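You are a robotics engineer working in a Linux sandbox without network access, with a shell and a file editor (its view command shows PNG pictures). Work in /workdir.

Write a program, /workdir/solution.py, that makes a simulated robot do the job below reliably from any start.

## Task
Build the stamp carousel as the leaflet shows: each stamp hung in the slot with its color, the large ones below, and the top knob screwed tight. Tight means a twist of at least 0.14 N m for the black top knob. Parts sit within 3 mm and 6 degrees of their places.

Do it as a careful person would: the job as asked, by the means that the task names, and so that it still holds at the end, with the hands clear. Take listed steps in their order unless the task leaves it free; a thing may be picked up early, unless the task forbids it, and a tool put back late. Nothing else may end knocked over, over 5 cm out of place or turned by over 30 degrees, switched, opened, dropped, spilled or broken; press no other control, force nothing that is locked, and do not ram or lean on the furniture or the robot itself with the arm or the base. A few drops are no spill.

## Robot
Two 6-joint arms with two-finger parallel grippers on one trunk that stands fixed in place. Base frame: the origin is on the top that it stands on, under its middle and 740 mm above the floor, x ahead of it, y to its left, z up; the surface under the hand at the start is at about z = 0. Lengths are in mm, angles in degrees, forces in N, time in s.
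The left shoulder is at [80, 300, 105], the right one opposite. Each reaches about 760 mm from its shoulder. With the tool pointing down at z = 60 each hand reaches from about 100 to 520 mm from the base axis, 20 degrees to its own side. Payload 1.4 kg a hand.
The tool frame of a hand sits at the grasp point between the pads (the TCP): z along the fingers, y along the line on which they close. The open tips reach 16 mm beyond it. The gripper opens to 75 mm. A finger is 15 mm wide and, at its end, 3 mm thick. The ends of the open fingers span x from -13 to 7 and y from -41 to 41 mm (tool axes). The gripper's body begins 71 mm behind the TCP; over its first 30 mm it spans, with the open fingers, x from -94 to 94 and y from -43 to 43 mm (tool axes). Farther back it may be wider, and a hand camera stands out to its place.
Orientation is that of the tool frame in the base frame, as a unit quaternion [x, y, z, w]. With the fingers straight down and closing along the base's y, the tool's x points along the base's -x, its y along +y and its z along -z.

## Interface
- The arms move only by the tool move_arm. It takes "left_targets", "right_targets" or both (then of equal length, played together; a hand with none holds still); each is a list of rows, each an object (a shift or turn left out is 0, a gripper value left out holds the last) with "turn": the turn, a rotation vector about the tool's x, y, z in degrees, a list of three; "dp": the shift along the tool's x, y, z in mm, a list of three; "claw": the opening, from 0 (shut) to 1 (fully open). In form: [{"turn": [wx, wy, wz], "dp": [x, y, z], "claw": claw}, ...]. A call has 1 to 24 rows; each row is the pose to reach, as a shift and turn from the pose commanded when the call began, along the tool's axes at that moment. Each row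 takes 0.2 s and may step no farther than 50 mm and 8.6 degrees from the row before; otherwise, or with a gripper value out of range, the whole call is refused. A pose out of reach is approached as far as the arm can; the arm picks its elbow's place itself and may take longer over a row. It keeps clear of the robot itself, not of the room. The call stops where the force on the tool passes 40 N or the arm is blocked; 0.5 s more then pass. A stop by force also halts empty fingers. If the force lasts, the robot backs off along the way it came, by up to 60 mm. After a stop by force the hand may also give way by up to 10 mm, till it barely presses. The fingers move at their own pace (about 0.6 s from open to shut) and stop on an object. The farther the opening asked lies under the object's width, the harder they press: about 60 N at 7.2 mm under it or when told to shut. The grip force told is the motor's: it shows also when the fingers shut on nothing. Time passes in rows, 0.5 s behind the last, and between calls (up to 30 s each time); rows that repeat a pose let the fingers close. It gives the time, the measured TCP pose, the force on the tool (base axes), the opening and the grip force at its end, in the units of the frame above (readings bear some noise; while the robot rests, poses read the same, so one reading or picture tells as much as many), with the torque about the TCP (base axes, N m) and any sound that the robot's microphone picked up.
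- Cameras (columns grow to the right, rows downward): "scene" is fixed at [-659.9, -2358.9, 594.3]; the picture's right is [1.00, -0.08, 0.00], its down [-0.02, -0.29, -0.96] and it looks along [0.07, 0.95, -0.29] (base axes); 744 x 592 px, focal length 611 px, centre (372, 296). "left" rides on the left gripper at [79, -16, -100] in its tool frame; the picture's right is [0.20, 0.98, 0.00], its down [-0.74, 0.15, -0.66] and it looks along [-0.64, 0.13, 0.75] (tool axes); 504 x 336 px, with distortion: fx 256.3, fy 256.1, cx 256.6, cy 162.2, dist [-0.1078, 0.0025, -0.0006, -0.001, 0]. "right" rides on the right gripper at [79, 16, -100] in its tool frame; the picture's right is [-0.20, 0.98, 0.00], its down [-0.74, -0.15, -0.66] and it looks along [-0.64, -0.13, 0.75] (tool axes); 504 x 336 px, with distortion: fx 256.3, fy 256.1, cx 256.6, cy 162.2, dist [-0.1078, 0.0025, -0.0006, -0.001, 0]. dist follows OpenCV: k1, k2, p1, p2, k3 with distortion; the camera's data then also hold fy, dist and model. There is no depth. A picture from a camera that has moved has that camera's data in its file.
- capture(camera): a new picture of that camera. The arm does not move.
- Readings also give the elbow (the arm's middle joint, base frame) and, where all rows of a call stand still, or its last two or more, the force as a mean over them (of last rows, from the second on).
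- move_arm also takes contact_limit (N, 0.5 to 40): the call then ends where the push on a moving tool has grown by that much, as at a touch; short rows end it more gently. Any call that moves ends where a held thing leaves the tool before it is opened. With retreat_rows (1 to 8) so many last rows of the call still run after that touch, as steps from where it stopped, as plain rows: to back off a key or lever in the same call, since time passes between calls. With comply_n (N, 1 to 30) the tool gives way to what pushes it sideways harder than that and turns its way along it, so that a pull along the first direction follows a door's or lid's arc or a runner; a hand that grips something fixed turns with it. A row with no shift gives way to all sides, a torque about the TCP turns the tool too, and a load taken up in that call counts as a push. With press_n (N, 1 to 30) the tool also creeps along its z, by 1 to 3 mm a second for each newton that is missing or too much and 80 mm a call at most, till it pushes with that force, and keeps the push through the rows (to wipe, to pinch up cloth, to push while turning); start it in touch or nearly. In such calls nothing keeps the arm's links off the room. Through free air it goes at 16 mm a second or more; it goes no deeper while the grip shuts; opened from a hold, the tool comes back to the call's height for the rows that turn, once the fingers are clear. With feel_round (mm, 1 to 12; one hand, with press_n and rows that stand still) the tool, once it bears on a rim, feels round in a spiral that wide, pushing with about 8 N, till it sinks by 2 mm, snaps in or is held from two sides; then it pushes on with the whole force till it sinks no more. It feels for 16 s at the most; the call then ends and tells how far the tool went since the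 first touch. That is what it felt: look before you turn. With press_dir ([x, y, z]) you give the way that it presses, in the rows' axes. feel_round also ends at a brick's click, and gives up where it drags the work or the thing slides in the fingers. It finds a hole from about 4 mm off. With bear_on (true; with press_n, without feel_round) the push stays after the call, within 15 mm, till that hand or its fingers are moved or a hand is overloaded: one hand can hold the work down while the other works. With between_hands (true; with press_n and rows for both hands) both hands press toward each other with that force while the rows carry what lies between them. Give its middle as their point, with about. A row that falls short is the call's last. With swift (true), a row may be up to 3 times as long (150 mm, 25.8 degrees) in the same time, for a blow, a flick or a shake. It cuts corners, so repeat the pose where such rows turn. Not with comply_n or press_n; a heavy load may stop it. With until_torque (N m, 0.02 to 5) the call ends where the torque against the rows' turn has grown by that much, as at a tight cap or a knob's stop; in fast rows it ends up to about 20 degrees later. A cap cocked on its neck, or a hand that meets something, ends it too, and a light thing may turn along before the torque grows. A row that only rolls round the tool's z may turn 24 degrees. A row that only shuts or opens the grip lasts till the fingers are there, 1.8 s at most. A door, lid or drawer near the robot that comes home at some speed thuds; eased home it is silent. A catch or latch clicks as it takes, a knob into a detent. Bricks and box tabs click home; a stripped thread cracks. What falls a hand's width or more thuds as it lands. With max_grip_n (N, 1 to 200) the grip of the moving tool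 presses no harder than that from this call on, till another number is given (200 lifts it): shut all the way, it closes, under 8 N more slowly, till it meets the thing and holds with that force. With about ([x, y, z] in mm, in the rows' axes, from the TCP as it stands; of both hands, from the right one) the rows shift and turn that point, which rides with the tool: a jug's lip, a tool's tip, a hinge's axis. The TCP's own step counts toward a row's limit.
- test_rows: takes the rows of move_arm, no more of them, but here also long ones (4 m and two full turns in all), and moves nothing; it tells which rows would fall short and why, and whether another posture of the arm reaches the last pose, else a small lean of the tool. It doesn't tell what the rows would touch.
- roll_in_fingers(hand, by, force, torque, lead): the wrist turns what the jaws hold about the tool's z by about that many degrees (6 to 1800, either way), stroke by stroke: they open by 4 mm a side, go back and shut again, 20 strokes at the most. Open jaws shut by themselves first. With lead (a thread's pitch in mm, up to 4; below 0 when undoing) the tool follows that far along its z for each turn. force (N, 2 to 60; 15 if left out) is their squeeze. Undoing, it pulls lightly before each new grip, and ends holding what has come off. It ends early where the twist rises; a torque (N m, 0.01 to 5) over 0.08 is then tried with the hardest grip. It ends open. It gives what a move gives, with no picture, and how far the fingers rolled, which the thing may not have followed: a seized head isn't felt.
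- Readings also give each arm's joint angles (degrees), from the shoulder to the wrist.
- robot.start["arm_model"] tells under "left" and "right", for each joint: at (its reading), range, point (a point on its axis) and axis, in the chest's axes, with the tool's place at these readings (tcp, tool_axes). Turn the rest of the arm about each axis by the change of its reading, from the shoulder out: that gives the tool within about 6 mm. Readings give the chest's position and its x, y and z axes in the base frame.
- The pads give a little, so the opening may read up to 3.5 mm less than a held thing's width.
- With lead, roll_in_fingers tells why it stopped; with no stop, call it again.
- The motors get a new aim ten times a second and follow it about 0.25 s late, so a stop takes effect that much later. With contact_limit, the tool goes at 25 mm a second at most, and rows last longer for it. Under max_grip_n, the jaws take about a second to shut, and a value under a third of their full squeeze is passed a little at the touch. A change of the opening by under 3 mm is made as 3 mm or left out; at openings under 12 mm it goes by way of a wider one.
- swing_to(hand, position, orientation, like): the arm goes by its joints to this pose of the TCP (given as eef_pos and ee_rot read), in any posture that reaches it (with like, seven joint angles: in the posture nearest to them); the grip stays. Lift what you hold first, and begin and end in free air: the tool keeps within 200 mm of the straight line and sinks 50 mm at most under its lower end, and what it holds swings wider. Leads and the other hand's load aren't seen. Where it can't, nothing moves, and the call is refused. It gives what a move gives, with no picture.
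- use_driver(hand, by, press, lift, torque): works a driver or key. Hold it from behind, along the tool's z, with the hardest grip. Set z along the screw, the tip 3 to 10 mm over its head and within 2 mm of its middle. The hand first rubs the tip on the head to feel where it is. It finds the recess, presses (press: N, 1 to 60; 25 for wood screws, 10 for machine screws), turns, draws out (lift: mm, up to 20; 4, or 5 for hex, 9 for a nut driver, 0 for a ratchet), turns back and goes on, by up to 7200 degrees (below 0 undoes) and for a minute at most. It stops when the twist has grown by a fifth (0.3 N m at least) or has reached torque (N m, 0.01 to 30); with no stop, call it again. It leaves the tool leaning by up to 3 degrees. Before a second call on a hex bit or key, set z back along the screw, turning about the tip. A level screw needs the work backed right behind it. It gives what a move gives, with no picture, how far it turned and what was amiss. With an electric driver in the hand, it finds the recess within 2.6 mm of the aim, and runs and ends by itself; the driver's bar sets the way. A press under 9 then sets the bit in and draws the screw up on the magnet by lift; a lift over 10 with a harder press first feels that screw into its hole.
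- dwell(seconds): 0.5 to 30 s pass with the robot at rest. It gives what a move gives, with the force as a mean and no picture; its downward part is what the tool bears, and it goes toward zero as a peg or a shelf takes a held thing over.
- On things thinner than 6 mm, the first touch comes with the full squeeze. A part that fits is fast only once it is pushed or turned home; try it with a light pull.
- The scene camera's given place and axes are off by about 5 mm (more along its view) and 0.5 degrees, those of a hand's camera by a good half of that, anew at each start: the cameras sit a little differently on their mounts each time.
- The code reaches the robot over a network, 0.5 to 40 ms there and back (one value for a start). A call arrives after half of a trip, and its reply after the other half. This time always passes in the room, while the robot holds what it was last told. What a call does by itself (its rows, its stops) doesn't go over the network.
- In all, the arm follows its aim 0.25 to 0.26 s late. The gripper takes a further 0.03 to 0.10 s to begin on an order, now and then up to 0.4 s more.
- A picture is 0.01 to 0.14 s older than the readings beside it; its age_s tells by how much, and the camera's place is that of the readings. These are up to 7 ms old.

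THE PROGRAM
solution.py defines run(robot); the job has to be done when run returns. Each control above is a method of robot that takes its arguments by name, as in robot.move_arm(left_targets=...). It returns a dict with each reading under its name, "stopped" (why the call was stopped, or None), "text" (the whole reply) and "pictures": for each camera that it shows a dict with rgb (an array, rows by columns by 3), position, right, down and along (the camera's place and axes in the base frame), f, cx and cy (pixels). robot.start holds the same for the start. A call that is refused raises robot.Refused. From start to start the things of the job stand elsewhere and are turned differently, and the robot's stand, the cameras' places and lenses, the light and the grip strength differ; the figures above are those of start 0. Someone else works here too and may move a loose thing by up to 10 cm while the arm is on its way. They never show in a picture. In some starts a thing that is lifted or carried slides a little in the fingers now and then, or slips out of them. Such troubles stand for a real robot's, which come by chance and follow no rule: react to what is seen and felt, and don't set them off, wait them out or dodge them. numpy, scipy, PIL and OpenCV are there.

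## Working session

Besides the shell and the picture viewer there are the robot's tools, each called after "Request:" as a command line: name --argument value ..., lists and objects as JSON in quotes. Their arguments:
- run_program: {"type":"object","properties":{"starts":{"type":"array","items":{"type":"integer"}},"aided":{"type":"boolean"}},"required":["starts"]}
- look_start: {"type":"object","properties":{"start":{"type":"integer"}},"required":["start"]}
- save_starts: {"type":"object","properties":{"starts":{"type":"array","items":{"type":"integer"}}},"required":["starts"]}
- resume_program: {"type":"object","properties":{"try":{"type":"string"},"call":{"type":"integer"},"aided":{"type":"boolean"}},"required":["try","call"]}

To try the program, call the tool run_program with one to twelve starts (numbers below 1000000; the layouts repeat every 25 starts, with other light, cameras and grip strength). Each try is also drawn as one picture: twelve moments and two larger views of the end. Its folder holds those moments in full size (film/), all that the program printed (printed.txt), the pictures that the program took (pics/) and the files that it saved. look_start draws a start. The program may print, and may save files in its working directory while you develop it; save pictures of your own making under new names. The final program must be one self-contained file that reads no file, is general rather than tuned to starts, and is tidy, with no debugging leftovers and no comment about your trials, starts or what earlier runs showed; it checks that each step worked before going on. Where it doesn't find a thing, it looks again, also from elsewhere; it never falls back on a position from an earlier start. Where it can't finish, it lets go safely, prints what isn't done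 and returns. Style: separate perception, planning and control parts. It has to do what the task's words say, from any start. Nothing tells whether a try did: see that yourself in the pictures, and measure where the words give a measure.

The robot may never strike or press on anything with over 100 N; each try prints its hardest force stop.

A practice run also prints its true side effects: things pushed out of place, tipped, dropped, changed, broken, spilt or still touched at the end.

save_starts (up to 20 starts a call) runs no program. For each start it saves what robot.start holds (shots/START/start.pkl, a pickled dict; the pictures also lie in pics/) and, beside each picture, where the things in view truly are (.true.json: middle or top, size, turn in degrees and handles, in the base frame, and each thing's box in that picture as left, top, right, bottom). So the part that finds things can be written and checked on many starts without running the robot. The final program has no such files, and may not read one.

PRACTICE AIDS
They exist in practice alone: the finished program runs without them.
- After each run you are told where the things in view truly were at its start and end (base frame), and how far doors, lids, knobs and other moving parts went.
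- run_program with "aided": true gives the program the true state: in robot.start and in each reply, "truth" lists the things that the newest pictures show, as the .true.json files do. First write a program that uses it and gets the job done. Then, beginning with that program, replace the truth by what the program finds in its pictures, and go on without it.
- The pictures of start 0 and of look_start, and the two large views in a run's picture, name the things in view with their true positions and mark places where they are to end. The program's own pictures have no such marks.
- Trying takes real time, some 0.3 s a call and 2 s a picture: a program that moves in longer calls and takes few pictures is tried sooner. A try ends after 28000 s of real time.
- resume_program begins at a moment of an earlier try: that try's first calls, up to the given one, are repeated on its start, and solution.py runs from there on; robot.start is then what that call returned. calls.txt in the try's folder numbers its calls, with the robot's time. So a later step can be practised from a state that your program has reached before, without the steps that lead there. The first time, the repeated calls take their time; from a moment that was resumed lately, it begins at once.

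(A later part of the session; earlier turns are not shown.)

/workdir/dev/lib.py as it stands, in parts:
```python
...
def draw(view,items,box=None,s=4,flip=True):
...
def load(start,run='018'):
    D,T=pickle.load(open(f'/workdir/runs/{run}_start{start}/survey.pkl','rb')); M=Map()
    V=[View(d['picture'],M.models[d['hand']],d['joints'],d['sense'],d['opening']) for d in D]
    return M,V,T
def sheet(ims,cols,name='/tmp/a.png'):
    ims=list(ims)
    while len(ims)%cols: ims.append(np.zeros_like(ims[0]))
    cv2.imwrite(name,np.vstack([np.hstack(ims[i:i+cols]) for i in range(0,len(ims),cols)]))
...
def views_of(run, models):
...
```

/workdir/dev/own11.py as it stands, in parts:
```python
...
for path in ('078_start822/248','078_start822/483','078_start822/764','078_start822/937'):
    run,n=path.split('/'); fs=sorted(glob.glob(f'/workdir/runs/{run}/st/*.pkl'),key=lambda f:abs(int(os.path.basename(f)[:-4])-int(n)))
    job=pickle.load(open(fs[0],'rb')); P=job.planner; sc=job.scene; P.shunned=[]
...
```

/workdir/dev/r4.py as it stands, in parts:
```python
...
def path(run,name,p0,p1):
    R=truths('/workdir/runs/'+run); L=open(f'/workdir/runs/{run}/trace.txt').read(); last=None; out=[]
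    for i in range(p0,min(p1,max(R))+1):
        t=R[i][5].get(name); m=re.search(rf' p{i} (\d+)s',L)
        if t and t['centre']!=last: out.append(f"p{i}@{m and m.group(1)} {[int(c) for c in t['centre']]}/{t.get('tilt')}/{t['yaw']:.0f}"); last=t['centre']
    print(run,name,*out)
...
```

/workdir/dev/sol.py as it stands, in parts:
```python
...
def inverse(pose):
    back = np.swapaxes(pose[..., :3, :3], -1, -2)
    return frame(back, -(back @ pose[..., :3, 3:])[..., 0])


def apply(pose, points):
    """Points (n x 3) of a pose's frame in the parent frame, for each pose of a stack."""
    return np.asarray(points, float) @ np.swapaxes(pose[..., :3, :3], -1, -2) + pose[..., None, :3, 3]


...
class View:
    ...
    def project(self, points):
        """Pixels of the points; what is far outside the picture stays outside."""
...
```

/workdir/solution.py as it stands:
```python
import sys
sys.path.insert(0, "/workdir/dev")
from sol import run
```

```bash
cd /workdir && grep -E "TAKE|TURN|TABLE|PUSH|TROUBLE|SEARCH|SLOT|POST" runs/084_start864/trace.txt | cut -c1-110 | awk '{$2="";$3="";print}' | tr '\n' ';' | cut -c1-7000; cat dev/mm.py
```

```text
[104   TAKE right long sleeve cost 0.6 tilt 60 way 0 ang 0.0 [243.7 121.7 0. ];[113   POST right long sleeve cost 0.3 tilt 59 way 0 ang 0.0 [ 0. 0. 18.];[130   TAKE right knob cost 4.6 tilt 25 way 0 ang 0.0 [443.3 20.2 0. ];[139   TABLE right knob cost 4.7 tilt 26 way 0 ang 0.0 [140. -51.1 0. ];[148   TAKE right large pink stamp cost 4.5 tilt 46 way 0 ang 0.0 [237.3 67.1 0. ];[158   TABLE right large pink stamp cost 4.5 tilt 47 way 0 ang 0.0 [170. 53.9 0. ];[167   TAKE left large wheel cost 3.4 tilt 46 way 0 ang 0.0 [391.5 291.1 0. ];[178   POST left large wheel cost 2.8 tilt 46 way 0 ang 0.0 [ 0. 0. 96.9];[195   TAKE left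 large purple stamp cost 0.0 tilt 25 way 0 ang 0.0 [117.6 68.7 0. ];[204   SLOT left large purple stamp cost 0.0 tilt 26 way 0 ang 0.0;[215   TAKE left large orange stamp cost 0.3 tilt 25 way 0 ang 0.0 [438.8 118.9 0. ];[225   SLOT left large orange stamp cost 0.3 tilt 25 way 0 ang 0.0;[239   TAKE right large teal stamp cost 1.4 tilt 12 way 0 ang 0.0 [196.1 -97.3 0. ];[248   SLOT right large teal stamp cost 0.9 tilt 13 way 0 ang 0.0;[261   TAKE left large pink stamp cost 1.7 tilt 33 way 0 ang 0.0 [171. 55.9 0. ];[272   SLOT left large pink stamp cost 0.7 tilt 34 way 0 ang 0.0;[284   TURN left large orange stamp cost 1.7 tilt 25 way 0 ang -75;[302   TAKE left large blue stamp cost 0.1 tilt 25 way 0 ang 0.0 [218.4 501.5 0. ];[311   SLOT left large blue stamp cost 0.1 tilt 25 way 0 ang 0.0;[324   TAKE left large yellow stamp cost 2.5 tilt 40 way 0 ang 0.0 [163.1 143.1 0. ];[335   SLOT left large yellow stamp cost 2.0 tilt 39 way 0 ang 0.0;[349   TAKE left large red stamp cost 2.9 tilt 25 way 2 ang 0.0 [217.9 241.6 0. ];[360   SLOT left large red stamp cost 1.2 tilt 26 way 0 ang 0.0;[373   TAKE left large green stamp cost 8.8 tilt -15 way 6 ang 0.0 [144.1 315.4 0. ];[384   TABLE left large green stamp cost 5.3 tilt -14 way 0 ang 0.0 [200. 519.1 0. ];[393   TAKE left large green stamp cost 0.2 tilt 25 way 0 ang 0.0 [200. 518.5 0. ];[405   TROUBLE stopped in row 5 (left hand): the held thing left the tool; the commanded pose is now;[405   SEARCH large green stamp;[412   TAKE left large green stamp cost 12.5 tilt -99 way 0 ang 0.0 [153.8 540.3 20.7];[423   TABLE left large green stamp cost 12.2 tilt -102 way 0 ang 0.0 [315.5 370. 20.7];[432   TAKE left large green stamp cost 7.5 tilt 62 way 0 ang 0.0 [315.6 370. 20.7];[442   TABLE left large green stamp cost 13.9 tilt 63 way 0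 ang 0.0 [311.1 389.4 20.7];[453   TAKE left large green stamp cost 7.5 tilt 62 way 0 ang 0.0 [311.4 389. 20.7];[464   TROUBLE stopped in row 6 (left hand): the held thing left the tool; the commanded pose is n;[464   SEARCH large green stamp;[474   TAKE left large green stamp cost 12.4 tilt 100 way 0 ang 0.0 [319.4 342. 20.7];[483   TABLE left large green stamp cost 12.2 tilt 101 way 0 ang 0.0 [227.2 513.2 20.7];[492   TAKE left large green stamp cost 7.8 tilt 58 way 0 ang 0.0 [226.9 512.5 20.7];[502   TABLE left large green stamp cost 6.9 tilt 61 way 0 ang 0.0 [200. -80.8 0. ];[518   TURN left large orange stamp cost 1.8 tilt 25 way 0 ang 105;[540   TAKE right large green stamp cost 0.2 tilt 25 way 0 ang 0.0 [201.1 -85.5 0. ];[549   SLOT right large green stamp cost 0.1 tilt 26 way 0 ang 0.0;[581   TAKE left short sleeve cost 0.4 tilt 46 way 0 ang 0.0 [ 202.3 -266. 0. ];[592   POST left short sleeve cost 0.0 tilt 45 way 0 ang 0.0 [ 0. 0. 113.];[609   TAKE left small wheel cost 0.0 tilt 40 way 0 ang 0.0 [ 385.2 -198.2 0. ];[619   POST left small wheel cost 0.0 tilt 39 way 0 ang 0.0 [ 0. 0. 158.];[638   TAKE left small red stamp cost 0.2 tilt 25 way 0 ang 0.0 [147.5 11.4 0. ];[647   SLOT left small red stamp cost 1.6 tilt 26 way 0 ang 0.0;[658   TAKE right small yellow stamp cost 1.2 tilt 25 way 0 ang 0.0 [ 256.6 -300.1 0. ];[669   SLOT right small yellow stamp cost 0.1 tilt 26 way 0 ang 0.0;[681   TAKE left small blue stamp cost 2.2 tilt 40 way 0 ang 0.0 [514.2 23.3 0. ];[691   TROUBLE the fingers did not get round the small blue stamp;[691   TAKE right small blue stamp cost 2.7 tilt 40 way 0 ang 0.0 [514.2 23.3 0. ];[702   SLOT right small blue stamp cost 3.2 tilt 40 way 0 ang 0.0;[713   TAKE right small black stamp cost 2.9 tilt 33 way 0 ang 0.0 [ 125.2 -185.6 0. ];[724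   SLOT right small black stamp cost 0.8 tilt 35 way 0 ang 0.0;[735   TURN right small blue stamp cost 2.5 tilt 25 way 0 ang 45;[753   TAKE left small orange stamp cost 0.9 tilt 33 way 0 ang 0.0 [ 198.6 -204.5 0. ];[765   SLOT left small orange stamp cost 0.7 tilt 35 way 0 ang 0.0;[776   TURN left small orange stamp cost 0.0 tilt 25 way 0 ang 0.0;[792   TAKE right small green stamp cost 7.8 tilt -15 way 4 ang 0.0 [ 148. -320.8 0. ];[803   TABLE right small green stamp cost 5.0 tilt -13 way 0 ang 0.0 [200. -80.7 0. ];[812   TAKE left small green stamp cost 0.5 tilt 25 way 0 ang 0.0 [198.6 -80.9 0. ];[823   SLOT left small green stamp cost 1.6 tilt 26 way 0 ang 0.0;[847   TAKE right collar cost 0.2 tilt 33 way 0 ang 0.0 [ 251.2 -124.6 0. ];[856   POST right collar cost 0.1 tilt 33 way 0 ang 0.0 [ 0. 0. 188.];[879   TAKE right knob cost 0.2 tilt 33 way 0 ang 0.0 [138.8 -51.4 0. ];[888   POST right knob cost 0.2 tilt 33 way 0 ang 0.0 [ 0. 0. 196.];
import sys,glob
from PIL import Image, ImageDraw
run,out,cols=sys.argv[1],sys.argv[2],int(sys.argv[3]); fs=sys.argv[4:]
ims=[Image.open(glob.glob(f'/workdir/runs/{run}/pics/{int(f):03d}_*.png')[0]).convert('RGB').rotate(180) for f in fs]
W=Image.new('RGB',(504*cols,336*((len(ims)-1)//cols+1)))
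for i,im in enumerate(ims):
    ImageDraw.Draw(im).text((4,4),fs[i],fill=(255,255,0)); W.paste(im,(504*(i%cols),336*(i//cols)))
W.save(out)
```

```bash
cd /workdir && sed -n 415,428p runs/084_start859/trace.txt | cut -c1-160; cat > dev/col1.py <<'E'
from lib import *
run='/workdir/runs/084_start859'
fs=sorted(glob.glob(run+'/st/*.pkl'),key=lambda f:int(os.path.basename(f)[:-4])); print([os.path.basename(f) for f in fs[-5:]])
job=pickle.load(open(fs[-1],'rb')); sc=job.scene
V=[v for v in views_of(run,sc.map.models) if v.index>177]
P=np.array([[225,0,13.]]); ims=[]
for v in V:
    loc=apply(inverse(v.pose),P); p=v.project(loc)[0]
    if loc[0,2]>0 and 20<p[0]<484 and 20<p[1]<316 and np.linalg.norm(loc)<430:
        im=draw(v,[],(p[0]-35,p[1]-35,70,70),3); cv2.putText(im,f'{v.index} {np.linalg.norm(loc):.0f}',(2,14),0,.5,(0,255,255)); ims.append(im)
sheet(ims[:18],6)
E
cd dev && python3 col1.py; sed -n '/def candidates/,/def refind/p' ../src/f_scene.py; sed -n 1,110p ../src/f_find.py
```

```text
[768 p175 1663s]   hung True black sup 0.72 n 164 x10 [ 0.7  0.6  0.4 -0.8  0.5  2.5] TRUE yaw 2 out -1.0
[768 p175 1663s] AUDITED []
[768 p175 1663s] TAKE left collar cost 0.6 tilt 25 way 0 ang 0.0 [148.5  -4.9   0. ]
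[774 p176 1678s]   seen sup 0.94 n 79 x1 [-0.3 -0.8 -0.4  0.   0.   0.9] label 0.0
[777 p176 1684s]   width 25.2
[779 p177 1686s]   held True sup 1.00 n 61 x1 [ 0.3  0.5  0.3 -0.1 -0.4 -3.6] label 0.0 
[779 p177 1686s] POST left collar cost 0.2 tilt 25 way 0 ang 0.0 [  0.   0. 188.]
[780 p177 1688s]    STOP stopped in row 6 (left hand): the held thing left the tool; the commanded pose is now the measured one
[780 p177 1688s]    SOUND {'heard': 'thud'}
[781 p177 1689s]   TROUBLE stopped in row 6 (left hand): the held thing left the tool; the commanded pose is now the measured one
[781 p177 1689s]   release at [ -65.5 -102.2  193.7]
[782 p177 1690s] SEARCH collar
[791 p180 1710s]   refind collar (220, 0.7) False [0. 0.] 0 label 0.0 lean 0 None
[803 p183 1741s]   refind collar (220, 0.7) False [0. 0.] 0 label 0.0 lean 0 None
['743.pkl', '768.pkl', '779.pkl', '782.pkl', '869.pkl']
    def candidates(self, views, kind, grid, count, sought=None, rest=np.eye(4)):
        """The likeliest places of such a part that no other part explains, with their scores.
        A known part that is sought may touch others or be at its last place, and its color comes first."""
        middle = apply(rest, [SHAPES[kind].middle * UP])[0, 2]
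        spots = blob_spots(views, grid, middle, 75 if kind == "foot" else 20)
        spots = [spot for spot in spots if body_room(*spot) > 0.4 * SHAPES[kind].radius]
        if sought:
            spots.sort(key=lambda spot: not sought.may_show(views, spot + middle * UP, 0.6))
            spots.insert(0, sought.centre * [1, 1, 0])
        spots, found = (spot for spot in spots if not self.is_taken(spot, sought, -5 if sought else 6)), []
        for spot in itertools.islice(spots, count):
            best = [self.unblocked(view, standing(*spot), middle, [sought])
                    for view in self.best_views(views, spot + middle * UP, 3)]
            if best:
                found.append((*trial(best, kind, spot, rest), kind))
        return found

    def discover(self, views, kinds, stretch, least):
        """Adds the missing parts of these kinds that can be found on this stretch of the table.
        Returns the other places at which one may be, the likeliest first."""
        views = [view for view in views if self.map.knows(view.model)]
        grid = table_grid((self.TABLE[0], self.pose[0, 3] + 205) if self.one("foot") else self.TABLE, stretch, 3)
        count = 8 + sum(COUNTS[kind] - len(self.all_of(kind)) for kind in kinds) + 30 * ("foot" in kinds)
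        found = [one for kind in kinds if kind in self.missing() for one in self.candidates(views, kind, grid, count)]
        found, new = sorted(found, key=lambda one: -one[0]), []
        for score, place, kind in found:
            if score > least and kind in self.missing() and not self.is_taken(place.pose[:3, 3]):
                new.append(Part(kind, place))
                self.parts.append(new[-1])
        for view, part in itertools.product(views, new):
            self.sight(view, part, 4)
        self.map.adjust((10, 3))
        leads = [place.pose[:3, 3] for score, place, kind in found if kind in self.missing()]
        return [lead for lead in leads if not self.is_taken(lead)]

    def read_colors(self, views):
        """Names the colors of the stamps and dots that have none yet."""
        for kind in STAMPS:
            new = [stamp for stamp in self.all_of(kind) if not stamp.color]
            free = [name for name in PALETTES[kind] if all(stamp.color != name for stamp in self.all_of(kind))]
            colors = [median_color([handle_color(self.view_of(view, stamp), kind, stamp.pose)
                                    for view in self.best_views(views, stamp.centre, 5)]) for stamp in new]
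            for stamp, name in zip(new, name_colors(colors, free) if new else ()):
                stamp.color = name
        for wheel in (part for part in self.parts if part.kind in WHEELS and not part.dots):
            colors = np.array([dot_colors(self.view_of(view, wheel), wheel.kind, wheel.pose)
                               for view in self.best_views(views, wheel.centre, 7)])
            wheel.dots = name_colors([median_color(dot) for dot in np.swapaxes(colors, 0, 1)], PALETTES[wheel.kind])

    def review(self, view, skip=None):
        """Checks the resting parts against a new picture. Those that were moved are followed if it is from above."""
        fits = {part: self.sight(view, part) for part in self.parts if part.resting and part is not skip}
        self.map.adjust()
        for part, fit in fits.items():
            gone = fit and fit.support < 0.42 and fit.samples > 40 and unit(view.pose[:3, 3] - part.centre)[2] > 0.25
            if gone and (part.color or part.dots or part.kind not in PALETTES):
                self.refind([view], part, 125, 0.7)

    @staticmethod
    def by_dots(view, wheel, pose):
        """The wheel's pose, turned by whole slots so that the dots' colors are in their places."""
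        slots = len(wheel.dots)
        distances = color_distances(dot_colors(view, wheel.kind, pose), wheel.dots)
        shift = np.argmin([np.trace(np.roll(distances, -shift, 0)) + 1.2 * (shift > 0) for shift in range(slots)])
        return pose @ standing(0, 0, 0, shift * 360 / slots)

    def refind(self, views, part, reach, least):


# ======================================================================================
# Perception: searching pictures for parts and reading their colors
# ======================================================================================

def table_grid(x, y, step):
    """Points (rows x columns x 3) on the table between these bounds."""
    return np.stack(np.meshgrid(np.arange(*x, step), np.arange(*y, step), [0.0], indexing="ij"), -1)[:, :, 0]


def peaks(grid, merit, apart, least):
    """The grid's points where the merit is the highest within so many steps, best first."""
    merit = merit.astype(np.float32)
    top = (merit >= cv2.dilate(merit, np.ones((2 * apart + 1,) * 2))) & (merit > least)
    return grid[top][np.argsort(-merit[top])]


def disc_sums(values, weights, radius):
    """Over a disc around each cell: the weighted sum, the weights' sum and the area."""
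    disc = cv2.getStructuringElement(cv2.MORPH_ELLIPSE, (2 * int(radius) + 1,) * 2).astype(np.float32)
    return np.array([cv2.filter2D(np.float32(cells), -1, disc, borderType=cv2.BORDER_CONSTANT)
                     for cells in (values * weights, weights)] + [np.full(values.shape, disc.sum())])


def find_wheel(view, kind, grid):
    """The best fit of a wheel anywhere on the table, even if the camera's place is known badly."""
    radius, slots = WHEELS[kind]
    cells = radius / (grid[1, 0, 0] - grid[0, 0, 0])
    pixels, distance = view.locate(grid)
    shade, shown = np.log(view.sample(pixels)[..., 2] + 10), view.shows(pixels) & (distance < 750)
    disc = disc_sums(shade, shown, cells)
    rim = disc_sums(shade, shown, 1.25 * cells) - disc
    contrast = disc[0] / np.maximum(disc[1], 1) - rim[0] / np.maximum(rim[1], 1)
    angles, fits = np.arange(0, 360, 2.5), []
    for spot in peaks(grid, contrast * (disc[1] > 0.55 * disc[2]) * (rim[1] > 0.4 * rim[2]), int(cells), 0.22)[:2]:
        pixels = view.locate(spot + direction(angles) * [[[radius - DOT_INSET]], [[radius - 12]]])[0]
        shade, shown = view.sample(pixels).min(-1), view.shows(pixels)
        wave = np.sum(shown * (np.median(shade) - shade) * np.exp(1j * slots * angles * RAD))
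        pose = inverse(view.pose) @ standing(*spot, np.angle(wave, deg=True) / slots)
        fits.append(fit_shape(view, SHAPES[kind], pose, (15, 15, 25, 4, 4, 6), (9, 7, 5, 3, 2, 1.5)))
    return max((fit for fit in fits if fit.support > 0.8 and fit.samples > 120), key=lambda fit: fit.support,
               default=None)


def blob_spots(views, grid, height, radius):
    """Places over which the pictures show a patch unlike what lies this far around it, best first."""
    total, weight = np.zeros((2,) + grid.shape[:2])
    for view in views:
        pixels, distance = view.locate(grid + height * UP)
        near = view.shows(pixels, border=8) & (distance < 700)
        pixels, distance = pixels[near], distance[near]
        stretch = np.sqrt(1 + np.sum(((pixels - view.centre) / view.focal) ** 2, 1))
        around = pixels + circle(radius, count=8)[:, None, :2] * (view.focal[0] * stretch / distance)[:, None]
        soft = cv2.GaussianBlur(np.log(view.rgb + 10), (0, 0), 0.075 * radius)
        contrast = np.sort(np.linalg.norm(view.sample(around, soft) - view.sample(pixels, soft), axis=-1), 0)[2]
        trust = np.minimum(1, (400 / distance) ** 2)
        total[near] += trust * contrast / (contrast + 0.4)
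        weight[near] += trust
    return peaks(grid, cv2.GaussianBlur(total / (weight + 0.5), (0, 0), 0.06 * radius), int(radius / 4), 0.12)


def align(views, shape, poses, reach):
    """Of these poses, each shifted over the table by up to reach, the one that best meets edges."""
    shifts = box(*[np.linspace(-reach, reach, int(reach) + 1)] * 2, [0])
    total, weight = np.zeros((2, len(poses), len(shifts)))
    for view in views:
        back = inverse(view.pose)
        for number, pose in enumerate(poses):
            line = outline(view, shape, back @ pose, spacing=3)
            if len(line.points) > 10:
                middle = apply(back @ pose, line.points).mean(0)
                pixels = line.pixels + (view.project(middle + shifts @ back[:3, :3].T) - view.project(middle))[:, None]
                step = np.clip(500 / middle[2], 1.2, 3) * line.normals
                contrast = np.linalg.norm(view.sample(pixels + step) - view.sample(pixels - step), axis=-1)
                shown = view.shows(pixels)
                total[number] += np.sum(shown * contrast / (contrast + 25), 1)
                weight[number] += shown.sum(1)
    number, best = np.unravel_index(np.argmax(total / (weight + 10)), total.shape)
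    return shifted(poses[number], shifts[best])


def trial(views, kind, spot, rest):
    """How well (0 to 1) the pictures agree on a part of this kind near the spot, and its place."""
    shape = SHAPES[kind]
    if lean_of(rest) > 45:
        pose = align(views, shape, standing(*spot, np.arange(0, 360, 12)) @ rest, 20)
        pose = align(views, shape, pose @ inverse(rest) @ standing(0, 0, 0, np.arange(-9, 10, 3)) @ rest, 4)
    else:
        pose = align(views, shape, [standing(*spot)], 30 if kind == "foot" else 14)
        if kind in STAMPS:
            pose = align(views, shape, pose @ standing(0, 0, 0, np.arange(0, 180, 15)), 4)
    slack, reaches = (4, (7, 5, 3, 2, 1.5)) if kind == "foot" else (1.5, (3, 2, 1.5))
    fits = [fit_shape(view, shape, inverse(view.pose) @ pose, (slack, slack, 1, 0.3, 0.3, 5), reaches, pivot=inverse(rest))
            for view in views]
    weights = np.minimum([fit.samples for fit in fits], 70)
    return weights @ [fit.support for fit in fits] / (weights.sum() + 8), Place(pose, rest)


def sight_quality(view, cameras, points, border=22):
    """How well (0 to 1) each camera pose shows each point, with the lens and mask of this view."""
    local = apply(inverse(cameras), points)
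    distance = np.linalg.norm(local, axis=-1)
    steep = (cameras[:, None, 2, 3] - points[:, 2]) / distance
    shown = view.shows(view.project(local), border) & (local[..., 2] > 20)
    return shown * np.minimum(1, (420 / distance) ** 2) * np.clip(steep / 0.6, 0, 1)


def patch_color(view, points, least=0.99):
    """The median color at points of the base frame; NaN if too few of them are shown."""
```

View /tmp/a.png

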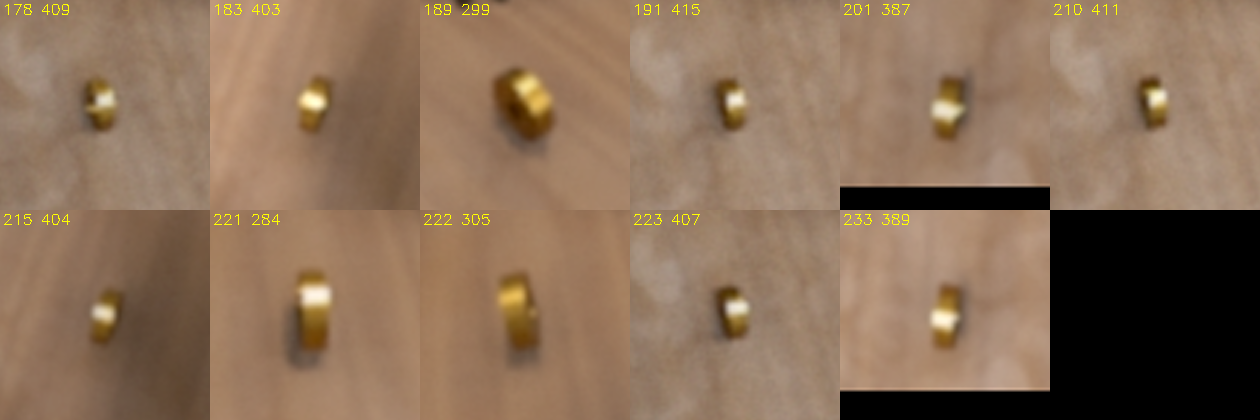

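```bash
cd /workdir && ls && ls src && wc -l src/* && cat mk.sh && grep -n "LYING\|def toppled\|def clear_away\|def advance" -r src
```

```text
dev
mk.sh
pics
runs
shots
solution.py
src
start0
a_geometry.py
b_arm.py
c_parts.py
d_view.py
e_map.py
f_find.py
f_scene.py
g_space.py
h_plan.py
k_control.py
l_skills.py
m_job.py
   120 src/a_geometry.py
   148 src/b_arm.py
   171 src/c_parts.py
   207 src/d_view.py
    87 src/e_map.py
   174 src/f_find.py
   346 src/f_scene.py
   202 src/g_space.py
   534 src/h_plan.py
   189 src/k_control.py
   422 src/l_skills.py
   227 src/m_job.py
  2827 total
#!/bin/bash
# mk.sh final | dev [resume.pkl]
cd /workdir
if [ "$1" = final ]; then cat src/[a-y]_*.py > solution.py; exit; fi
cat src/[a-y]_*.py dev/tail.py > dev/sol.py
echo "RESUME = ${2:+'$2'}${2:+ or }None" >> dev/sol.py

printf 'import sys\nsys.path.insert(0, "/workdir/dev")\nfrom sol import run\n' > solution.py
src/h_plan.py:343:    def clear_away(self, parts):
src/m_job.py:116:    def advance(self, parts, plan):
src/c_parts.py:142:def toppled(kind, spin, balance):
src/c_parts.py:151:LYING = {**{kind: [toppled(kind, spin, 24) for spin in (0, 90)] for kind in STAMPS},
src/c_parts.py:158:    return [rest @ turn for rest in [np.eye(4), *LYING.get(kind, ())] for turn in standing(0, 0, 0, [0, 180])]
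```

```bash
cd /workdir && cat src/a_geometry.py src/c_parts.py
```

```text
"""Builds the stamp carousel: sleeves, wheels, collar and knob on the post, each stamp in the slot of its color.

Perception fits models of the parts to the pictures of the hand cameras, and calibrates the arms on them.
Planning chooses the hand, grasp and route for the next step. Control carries the step out and checks it.
"""
import copy
import functools
import itertools
from contextlib import contextmanager, suppress
from dataclasses import dataclass, field, replace

import cv2
import numpy as np
from scipy.optimize import linear_sum_assignment
from scipy.spatial.transform import Rotation

# ======================================================================================
# Geometry. Lengths are in mm, angles in degrees; poses are 4 x 4 matrices (or stacks).
# ======================================================================================

RAD = np.pi / 180
UP = np.array([0.0, 0.0, 1.0])


def rot(axis, angle):
    """Rotation matrices about the axis 0, 1 or 2, for one angle or an array of them."""
    angle = np.asarray(angle, float) * RAD
    i, j = (axis + 1) % 3, (axis + 2) % 3
    matrix = np.zeros(angle.shape + (3, 3))
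    matrix[..., axis, axis] = 1
    matrix[..., i, i] = matrix[..., j, j] = np.cos(angle)
    matrix[..., j, i] = np.sin(angle)
    matrix[..., i, j] = -np.sin(angle)
    return matrix


def frame(rotation=np.eye(3), position=(0.0, 0.0, 0.0)):
    rotation, position = np.asarray(rotation, float), np.asarray(position, float)
    pose = np.zeros(np.broadcast_shapes(rotation.shape[:-2], position.shape[:-1]) + (4, 4))
    pose[..., :3, :3] = rotation
    pose[..., :3, 3] = position
    pose[..., 3, 3] = 1
    return pose


def standing(x, y, z=0.0, yaw=0.0):
    return frame(rot(2, yaw), np.stack(np.broadcast_arrays(x, y, z), -1))


def inverse(pose):
    back = np.swapaxes(pose[..., :3, :3], -1, -2)
    return frame(back, -(back @ pose[..., :3, 3:])[..., 0])


def apply(pose, points):
    """Points (n x 3) of a pose's frame in the parent frame, for each pose of a stack."""
    return np.asarray(points, float) @ np.swapaxes(pose[..., :3, :3], -1, -2) + pose[..., None, :3, 3]


def shifted(pose, shift):
    return frame(pose[..., :3, :3], pose[..., :3, 3] + shift)


def from_twist(twist):
    """The pose for a shift and a rotation vector, given as six numbers."""
    return frame(Rotation.from_rotvec(twist[..., 3:], degrees=True).as_matrix(), twist[..., :3])


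def to_twist(pose):
    return np.concatenate([pose[..., :3, 3], Rotation.from_matrix(pose[..., :3, :3]).as_rotvec(degrees=True)], -1)


def gap(a, b):
    """Distance and angle between two poses."""
    twist = to_twist(inverse(a) @ b)
    return np.linalg.norm(twist[:3]), np.linalg.norm(twist[3:])


def between(a, b, shares):
    """Poses on the straight way from a to b."""
    return a @ from_twist(np.outer(shares, to_twist(inverse(a) @ b)))


def heading(vector):
    return np.arctan2(vector[..., 1], vector[..., 0]) / RAD


def direction(angle):
    return rot(2, angle)[..., 0]


def yaw_of(pose):
    return heading(pose[..., :3, 0])


def lean_of(pose):
    return np.arccos(np.clip(pose[..., 2, 2], -1, 1)) / RAD


def wrap(angle, period=360):
    return (angle + period / 2) % period - period / 2


def unit(vectors):
    return vectors / np.maximum(np.linalg.norm(vectors, axis=-1, keepdims=True), 1e-9)


def circle(radius, z=0.0, count=32, centre=(0.0, 0.0)):
    return direction(np.arange(count) * 360 / count) * radius + [centre[0], centre[1], z]


def box(x, y, z):
    return np.array(list(itertools.product(x, y, z)), float)


def column(points):
    """The upright cylinder (x, y, radius, bottom, top) around the points."""
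    centre = (points.min(0) + points.max(0)) / 2
    return np.r_[centre[:2], np.linalg.norm(points[:, :2] - centre[:2], axis=1).max(),
                 points[:, 2].min(), points[:, 2].max()]


# ======================================================================================
# The kit. A part's frame is on its axis, in its underside, with z up.
# ======================================================================================

@dataclass
class Solid:
    """A convex piece of a part. One without paint only hides what is behind it."""
    points: np.ndarray
    paint: str

    def may_hide(self, other, eye):
        """Pieces are stacked along z, so the one on the eye's side of their border is in front."""
        low, high = self.points[:, 2].min(), self.points[:, 2].max()
        if low >= other.points[:, 2].max() - 0.01:
            return eye[2] > low
        return high <= other.points[:, 2].min() + 0.01 and eye[2] < high


@dataclass
class Mark:
    """An edge on a face: its points, the way out of its paint and the way the face looks."""
    points: np.ndarray
    outward: np.ndarray
    facing: np.ndarray
    paint: str


@dataclass
class Shape:
    """What can be seen of a part, the middle of its most striking piece, and what else is in the way."""
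    solids: list
    marks: list
    middle: float
    discs: list = field(default_factory=list)

    @property
    def bulk(self):
        return [solid.points for solid in self.solids] + self.discs

    @property
    def points(self):
        return np.concatenate(self.bulk)

    def cloud(self):
        """Points all through the part, near enough together to stand for it in tests of room."""
        points = np.concatenate([(share * hull[:, None] + (1 - share) * hull).reshape(-1, 3)
                                 for share in (1, 0.75, 0.5) for hull in self.bulk])
        return points[np.unique(points // max(9, self.radius / 5), axis=0, return_index=True)[1]]

    @property
    def radius(self):
        return np.linalg.norm(self.points[:, :2], axis=1).max()


def turned(paint, *rings, count=32):
    """A convex solid of revolution through the (radius, z) rings."""
    return Solid(np.concatenate([circle(radius, z, count) for radius, z in rings]), paint)


def ring(paint, radius, z, count=16, centre=(0.0, 0.0)):
    return Mark(circle(radius, z, count, centre), circle(1, 0, count), np.tile(UP, (count, 1)), paint)


def face_mark(paint, points, outward, facing):
    return Mark(points, *(np.tile(np.array(way, float), (len(points), 1)) for way in (outward, facing)), paint)


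NECK, RUBBER_TOP, BLOCK_TOP, FLARE_TOP = 4.2, 3.0, 15.15, 21.0
BORE, PLATE_TOP, HUB_RADIUS, HUB_TOP = 4.5, 4.0, 12.0, 30.0
SLOT_HALF_WIDTH, SLOT_DEPTH, SEAT_INSET, DOT_RADIUS, DOT_INSET = 5.25, 23.25, 18.0, 8.5, 40.5
FOOT_RADIUS, FOOT_TOP, POST_RADIUS, POST_TOP, KNOB_START, PITCH = 60.0, 18.0, 4.0, 208.0, 204.0, 1.25


def stamp_shape(half_length, half_width, head_radius, head_bottom, close=False):
    """A stamp with its label toward -y. Only close pictures tell the rubber and the label from the block."""
    def slab(paint, inset, *heights):
        return Solid(box(np.array([-1, 1]) * (half_length - 0.6 * inset), np.array([-1, 1]) * (half_width - inset),
                         heights), paint)

    top, end, face = head_bottom + 18.8, half_length - 1.65, [-half_width]
    handle = [turned("handle", (7.35, BLOCK_TOP), (NECK, FLARE_TOP)),
              turned("handle", (NECK, FLARE_TOP), (NECK, head_bottom)),
              turned("handle", (head_radius, head_bottom), (head_radius, top - 5.2),
                     (0.78 * head_radius, top - 1.7), (0.65 * head_radius, top))]
    if not close:
        return Shape([slab("wood", 0, 0, BLOCK_TOP)] + handle, [], head_bottom + 8)
    along, upward = np.linspace(1.3 - end, end - 1.3, int(half_length)), np.linspace(5.5, 11, 5)
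    label = [face_mark("label", points, outward, (0, -1, 0)) for points, outward in (
        (box(along, face, [13.0]), UP), (box(along, face, [3.9]), -UP),
        (box([end], face, upward), (1, 0, 0)), (box([-end], face, upward), (-1, 0, 0)))]
    return Shape([slab("rubber", 0.7, 0, RUBBER_TOP), slab("wood", 0, RUBBER_TOP, BLOCK_TOP)] + handle, label,
                 head_bottom + 8)


def wheel_shape(radius, slots):
    marks = [ring("bore", BORE, HUB_TOP), ring("plate", HUB_RADIUS, HUB_TOP, 24)]
    rim = direction(np.linspace(9, 360 / slots - 9, 12))
    flank = np.linspace(radius - SLOT_DEPTH + 5, radius - 7, 5)
    edges = np.concatenate([rim * radius, box(flank, [-SLOT_HALF_WIDTH], [0]), box(flank, [SLOT_HALF_WIDTH], [0]),
                            box([radius - SLOT_DEPTH], (-1.5, 0, 1.5), [0])]) + PLATE_TOP * UP
    outward = np.concatenate([rim, [[0, 1, 0]] * 5, [[0, -1, 0]] * 5, [[1, 0, 0]] * 3])
    for turn in rot(2, np.arange(slots) * 360 / slots):
        marks.append(ring("dot", DOT_RADIUS, PLATE_TOP, 16, turn[:2, 0] * (radius - DOT_INSET)))
        marks.append(Mark(edges @ turn.T, outward @ turn.T, np.tile(UP, (len(edges), 1)), "plate"))
    plate = turned("", (radius, 0), (radius, PLATE_TOP), (0.7 * radius, 0), (0.4 * radius, 0)).points
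    return Shape([turned("", (HUB_RADIUS, PLATE_TOP), (HUB_RADIUS, HUB_TOP - 0.1))], marks, PLATE_TOP, [plate])


def tube_shape(paint, radius, height):
    return Shape([turned(paint, (radius, 0), (radius, height))], [ring("bore", BORE, height)], 0.6 * height)


STAMPS = {"large stamp": (18.5, 10.15, 11.2, 43.7), "small stamp": (12.1, 8.1, 9.25, 37.7)}
WHEELS = {"large wheel": (88.0, 8), "small wheel": (70.0, 6)}
SHAPES = {**{kind: stamp_shape(*sizes) for kind, sizes in STAMPS.items()},
          **{kind: wheel_shape(*sizes) for kind, sizes in WHEELS.items()},
          "long sleeve": tube_shape("walnut", 11, 65), "short sleeve": tube_shape("walnut", 11, 45),
          "collar": tube_shape("brass", 14, 8),
          "knob": Shape([turned("black", (9, 0), (9, 15)), turned("black", (15, 15), (15, 26.3), (11.4, 29.3))], [], 22),
          "foot": Shape([turned("iron", (FOOT_RADIUS, 0), (FOOT_RADIUS, 8.4), (54, 10), (12, FOOT_TOP), count=64)],
                        [], 8, [turned("", (POST_RADIUS, FOOT_TOP), (POST_RADIUS, POST_TOP)).points])}
CLOSE_SHAPES = {**SHAPES, **{kind: stamp_shape(*sizes, close=True) for kind, sizes in STAMPS.items()}}
COLORS = {"red": (178, 50, 43), "orange": (211, 110, 36), "yellow": (211, 175, 41), "green": (67, 139, 65),
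          "blue": (56, 84, 182), "teal": (50, 165, 160), "purple": (112, 66, 158), "pink": (229, 146, 177),
          "black": (40, 40, 40)}
LARGE_COLORS = ("red", "orange", "yellow", "green", "blue", "teal", "purple", "pink")
SMALL_COLORS = ("red", "orange", "yellow", "green", "blue", "black")
PALETTES = {"large stamp": LARGE_COLORS, "large wheel": LARGE_COLORS,
            "small stamp": SMALL_COLORS, "small wheel": SMALL_COLORS}
COUNTS = {kind: len(PALETTES[kind]) if kind in STAMPS else 1 for kind in SHAPES}
# How far to the left of the post the neighbouring work ends.
OTHER_WORK = -378.0
# The leaflet: what goes on the post, in order, at which height, and which stamps a wheel carries.
SEATS = {"long sleeve": 18.0, "large wheel": 83.0, "short sleeve": 113.0, "small wheel": 158.0,
         "collar": 188.0, "knob": 196.0}
CARRIES = {"large wheel": "large stamp", "small wheel": "small stamp"}


def toppled(kind, spin, balance):
    """A part on its side with its middle over the origin: turned by spin about its axis, then tipped
    until the point of its axis at the height balance is as low as it gets."""
    shape = SHAPES[kind]
    poses = frame(rot(1, np.arange(60, 120, 0.5)) @ rot(2, spin)) @ standing(0, 0, -shape.middle)
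    poses = shifted(poses, -apply(poses, shape.points)[..., 2].min(1)[:, None] * UP)
    return poses[np.argmin(apply(poses, [balance * UP])[:, 0, 2])]


LYING = {**{kind: [toppled(kind, spin, 24) for spin in (0, 90)] for kind in STAMPS},
         **{kind: [toppled(kind, 0, 24)] for kind in ("long sleeve", "short sleeve")},
         "knob": [toppled("knob", 0, balance) for balance in (10, 20)] + [frame(rot(1, 180), 29.3 * UP)]}


def rests_of(kind):
    """The ways in which a part can rest on the table, the two upright ones first."""
    return [rest @ turn for rest in [np.eye(4), *LYING.get(kind, ())] for turn in standing(0, 0, 0, [0, 180])]


def slot_pose(wheel, angle, out=0.0, up=0.0):
    """A stamp in the frame of a wheel of this kind: in the slot at that angle, its label outward."""
    radius, head_bottom = WHEELS[wheel][0], STAMPS[CARRIES[wheel]][3]
    return standing(0, 0, 0, angle) @ standing(radius - SEAT_INSET + out, 0, PLATE_TOP - head_bottom + up, 90)


def hung_shape(wheel, out=0.0, up=0.0):
    """A stamp at its slot, with the plate that hides some of it."""
    stamp = CLOSE_SHAPES[CARRIES[wheel]]
    plate = Solid(apply(inverse(slot_pose(wheel, 0, out, up)), SHAPES[wheel].discs[0]), "")
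    return Shape(stamp.solids + [plate], stamp.marks, stamp.middle)
```

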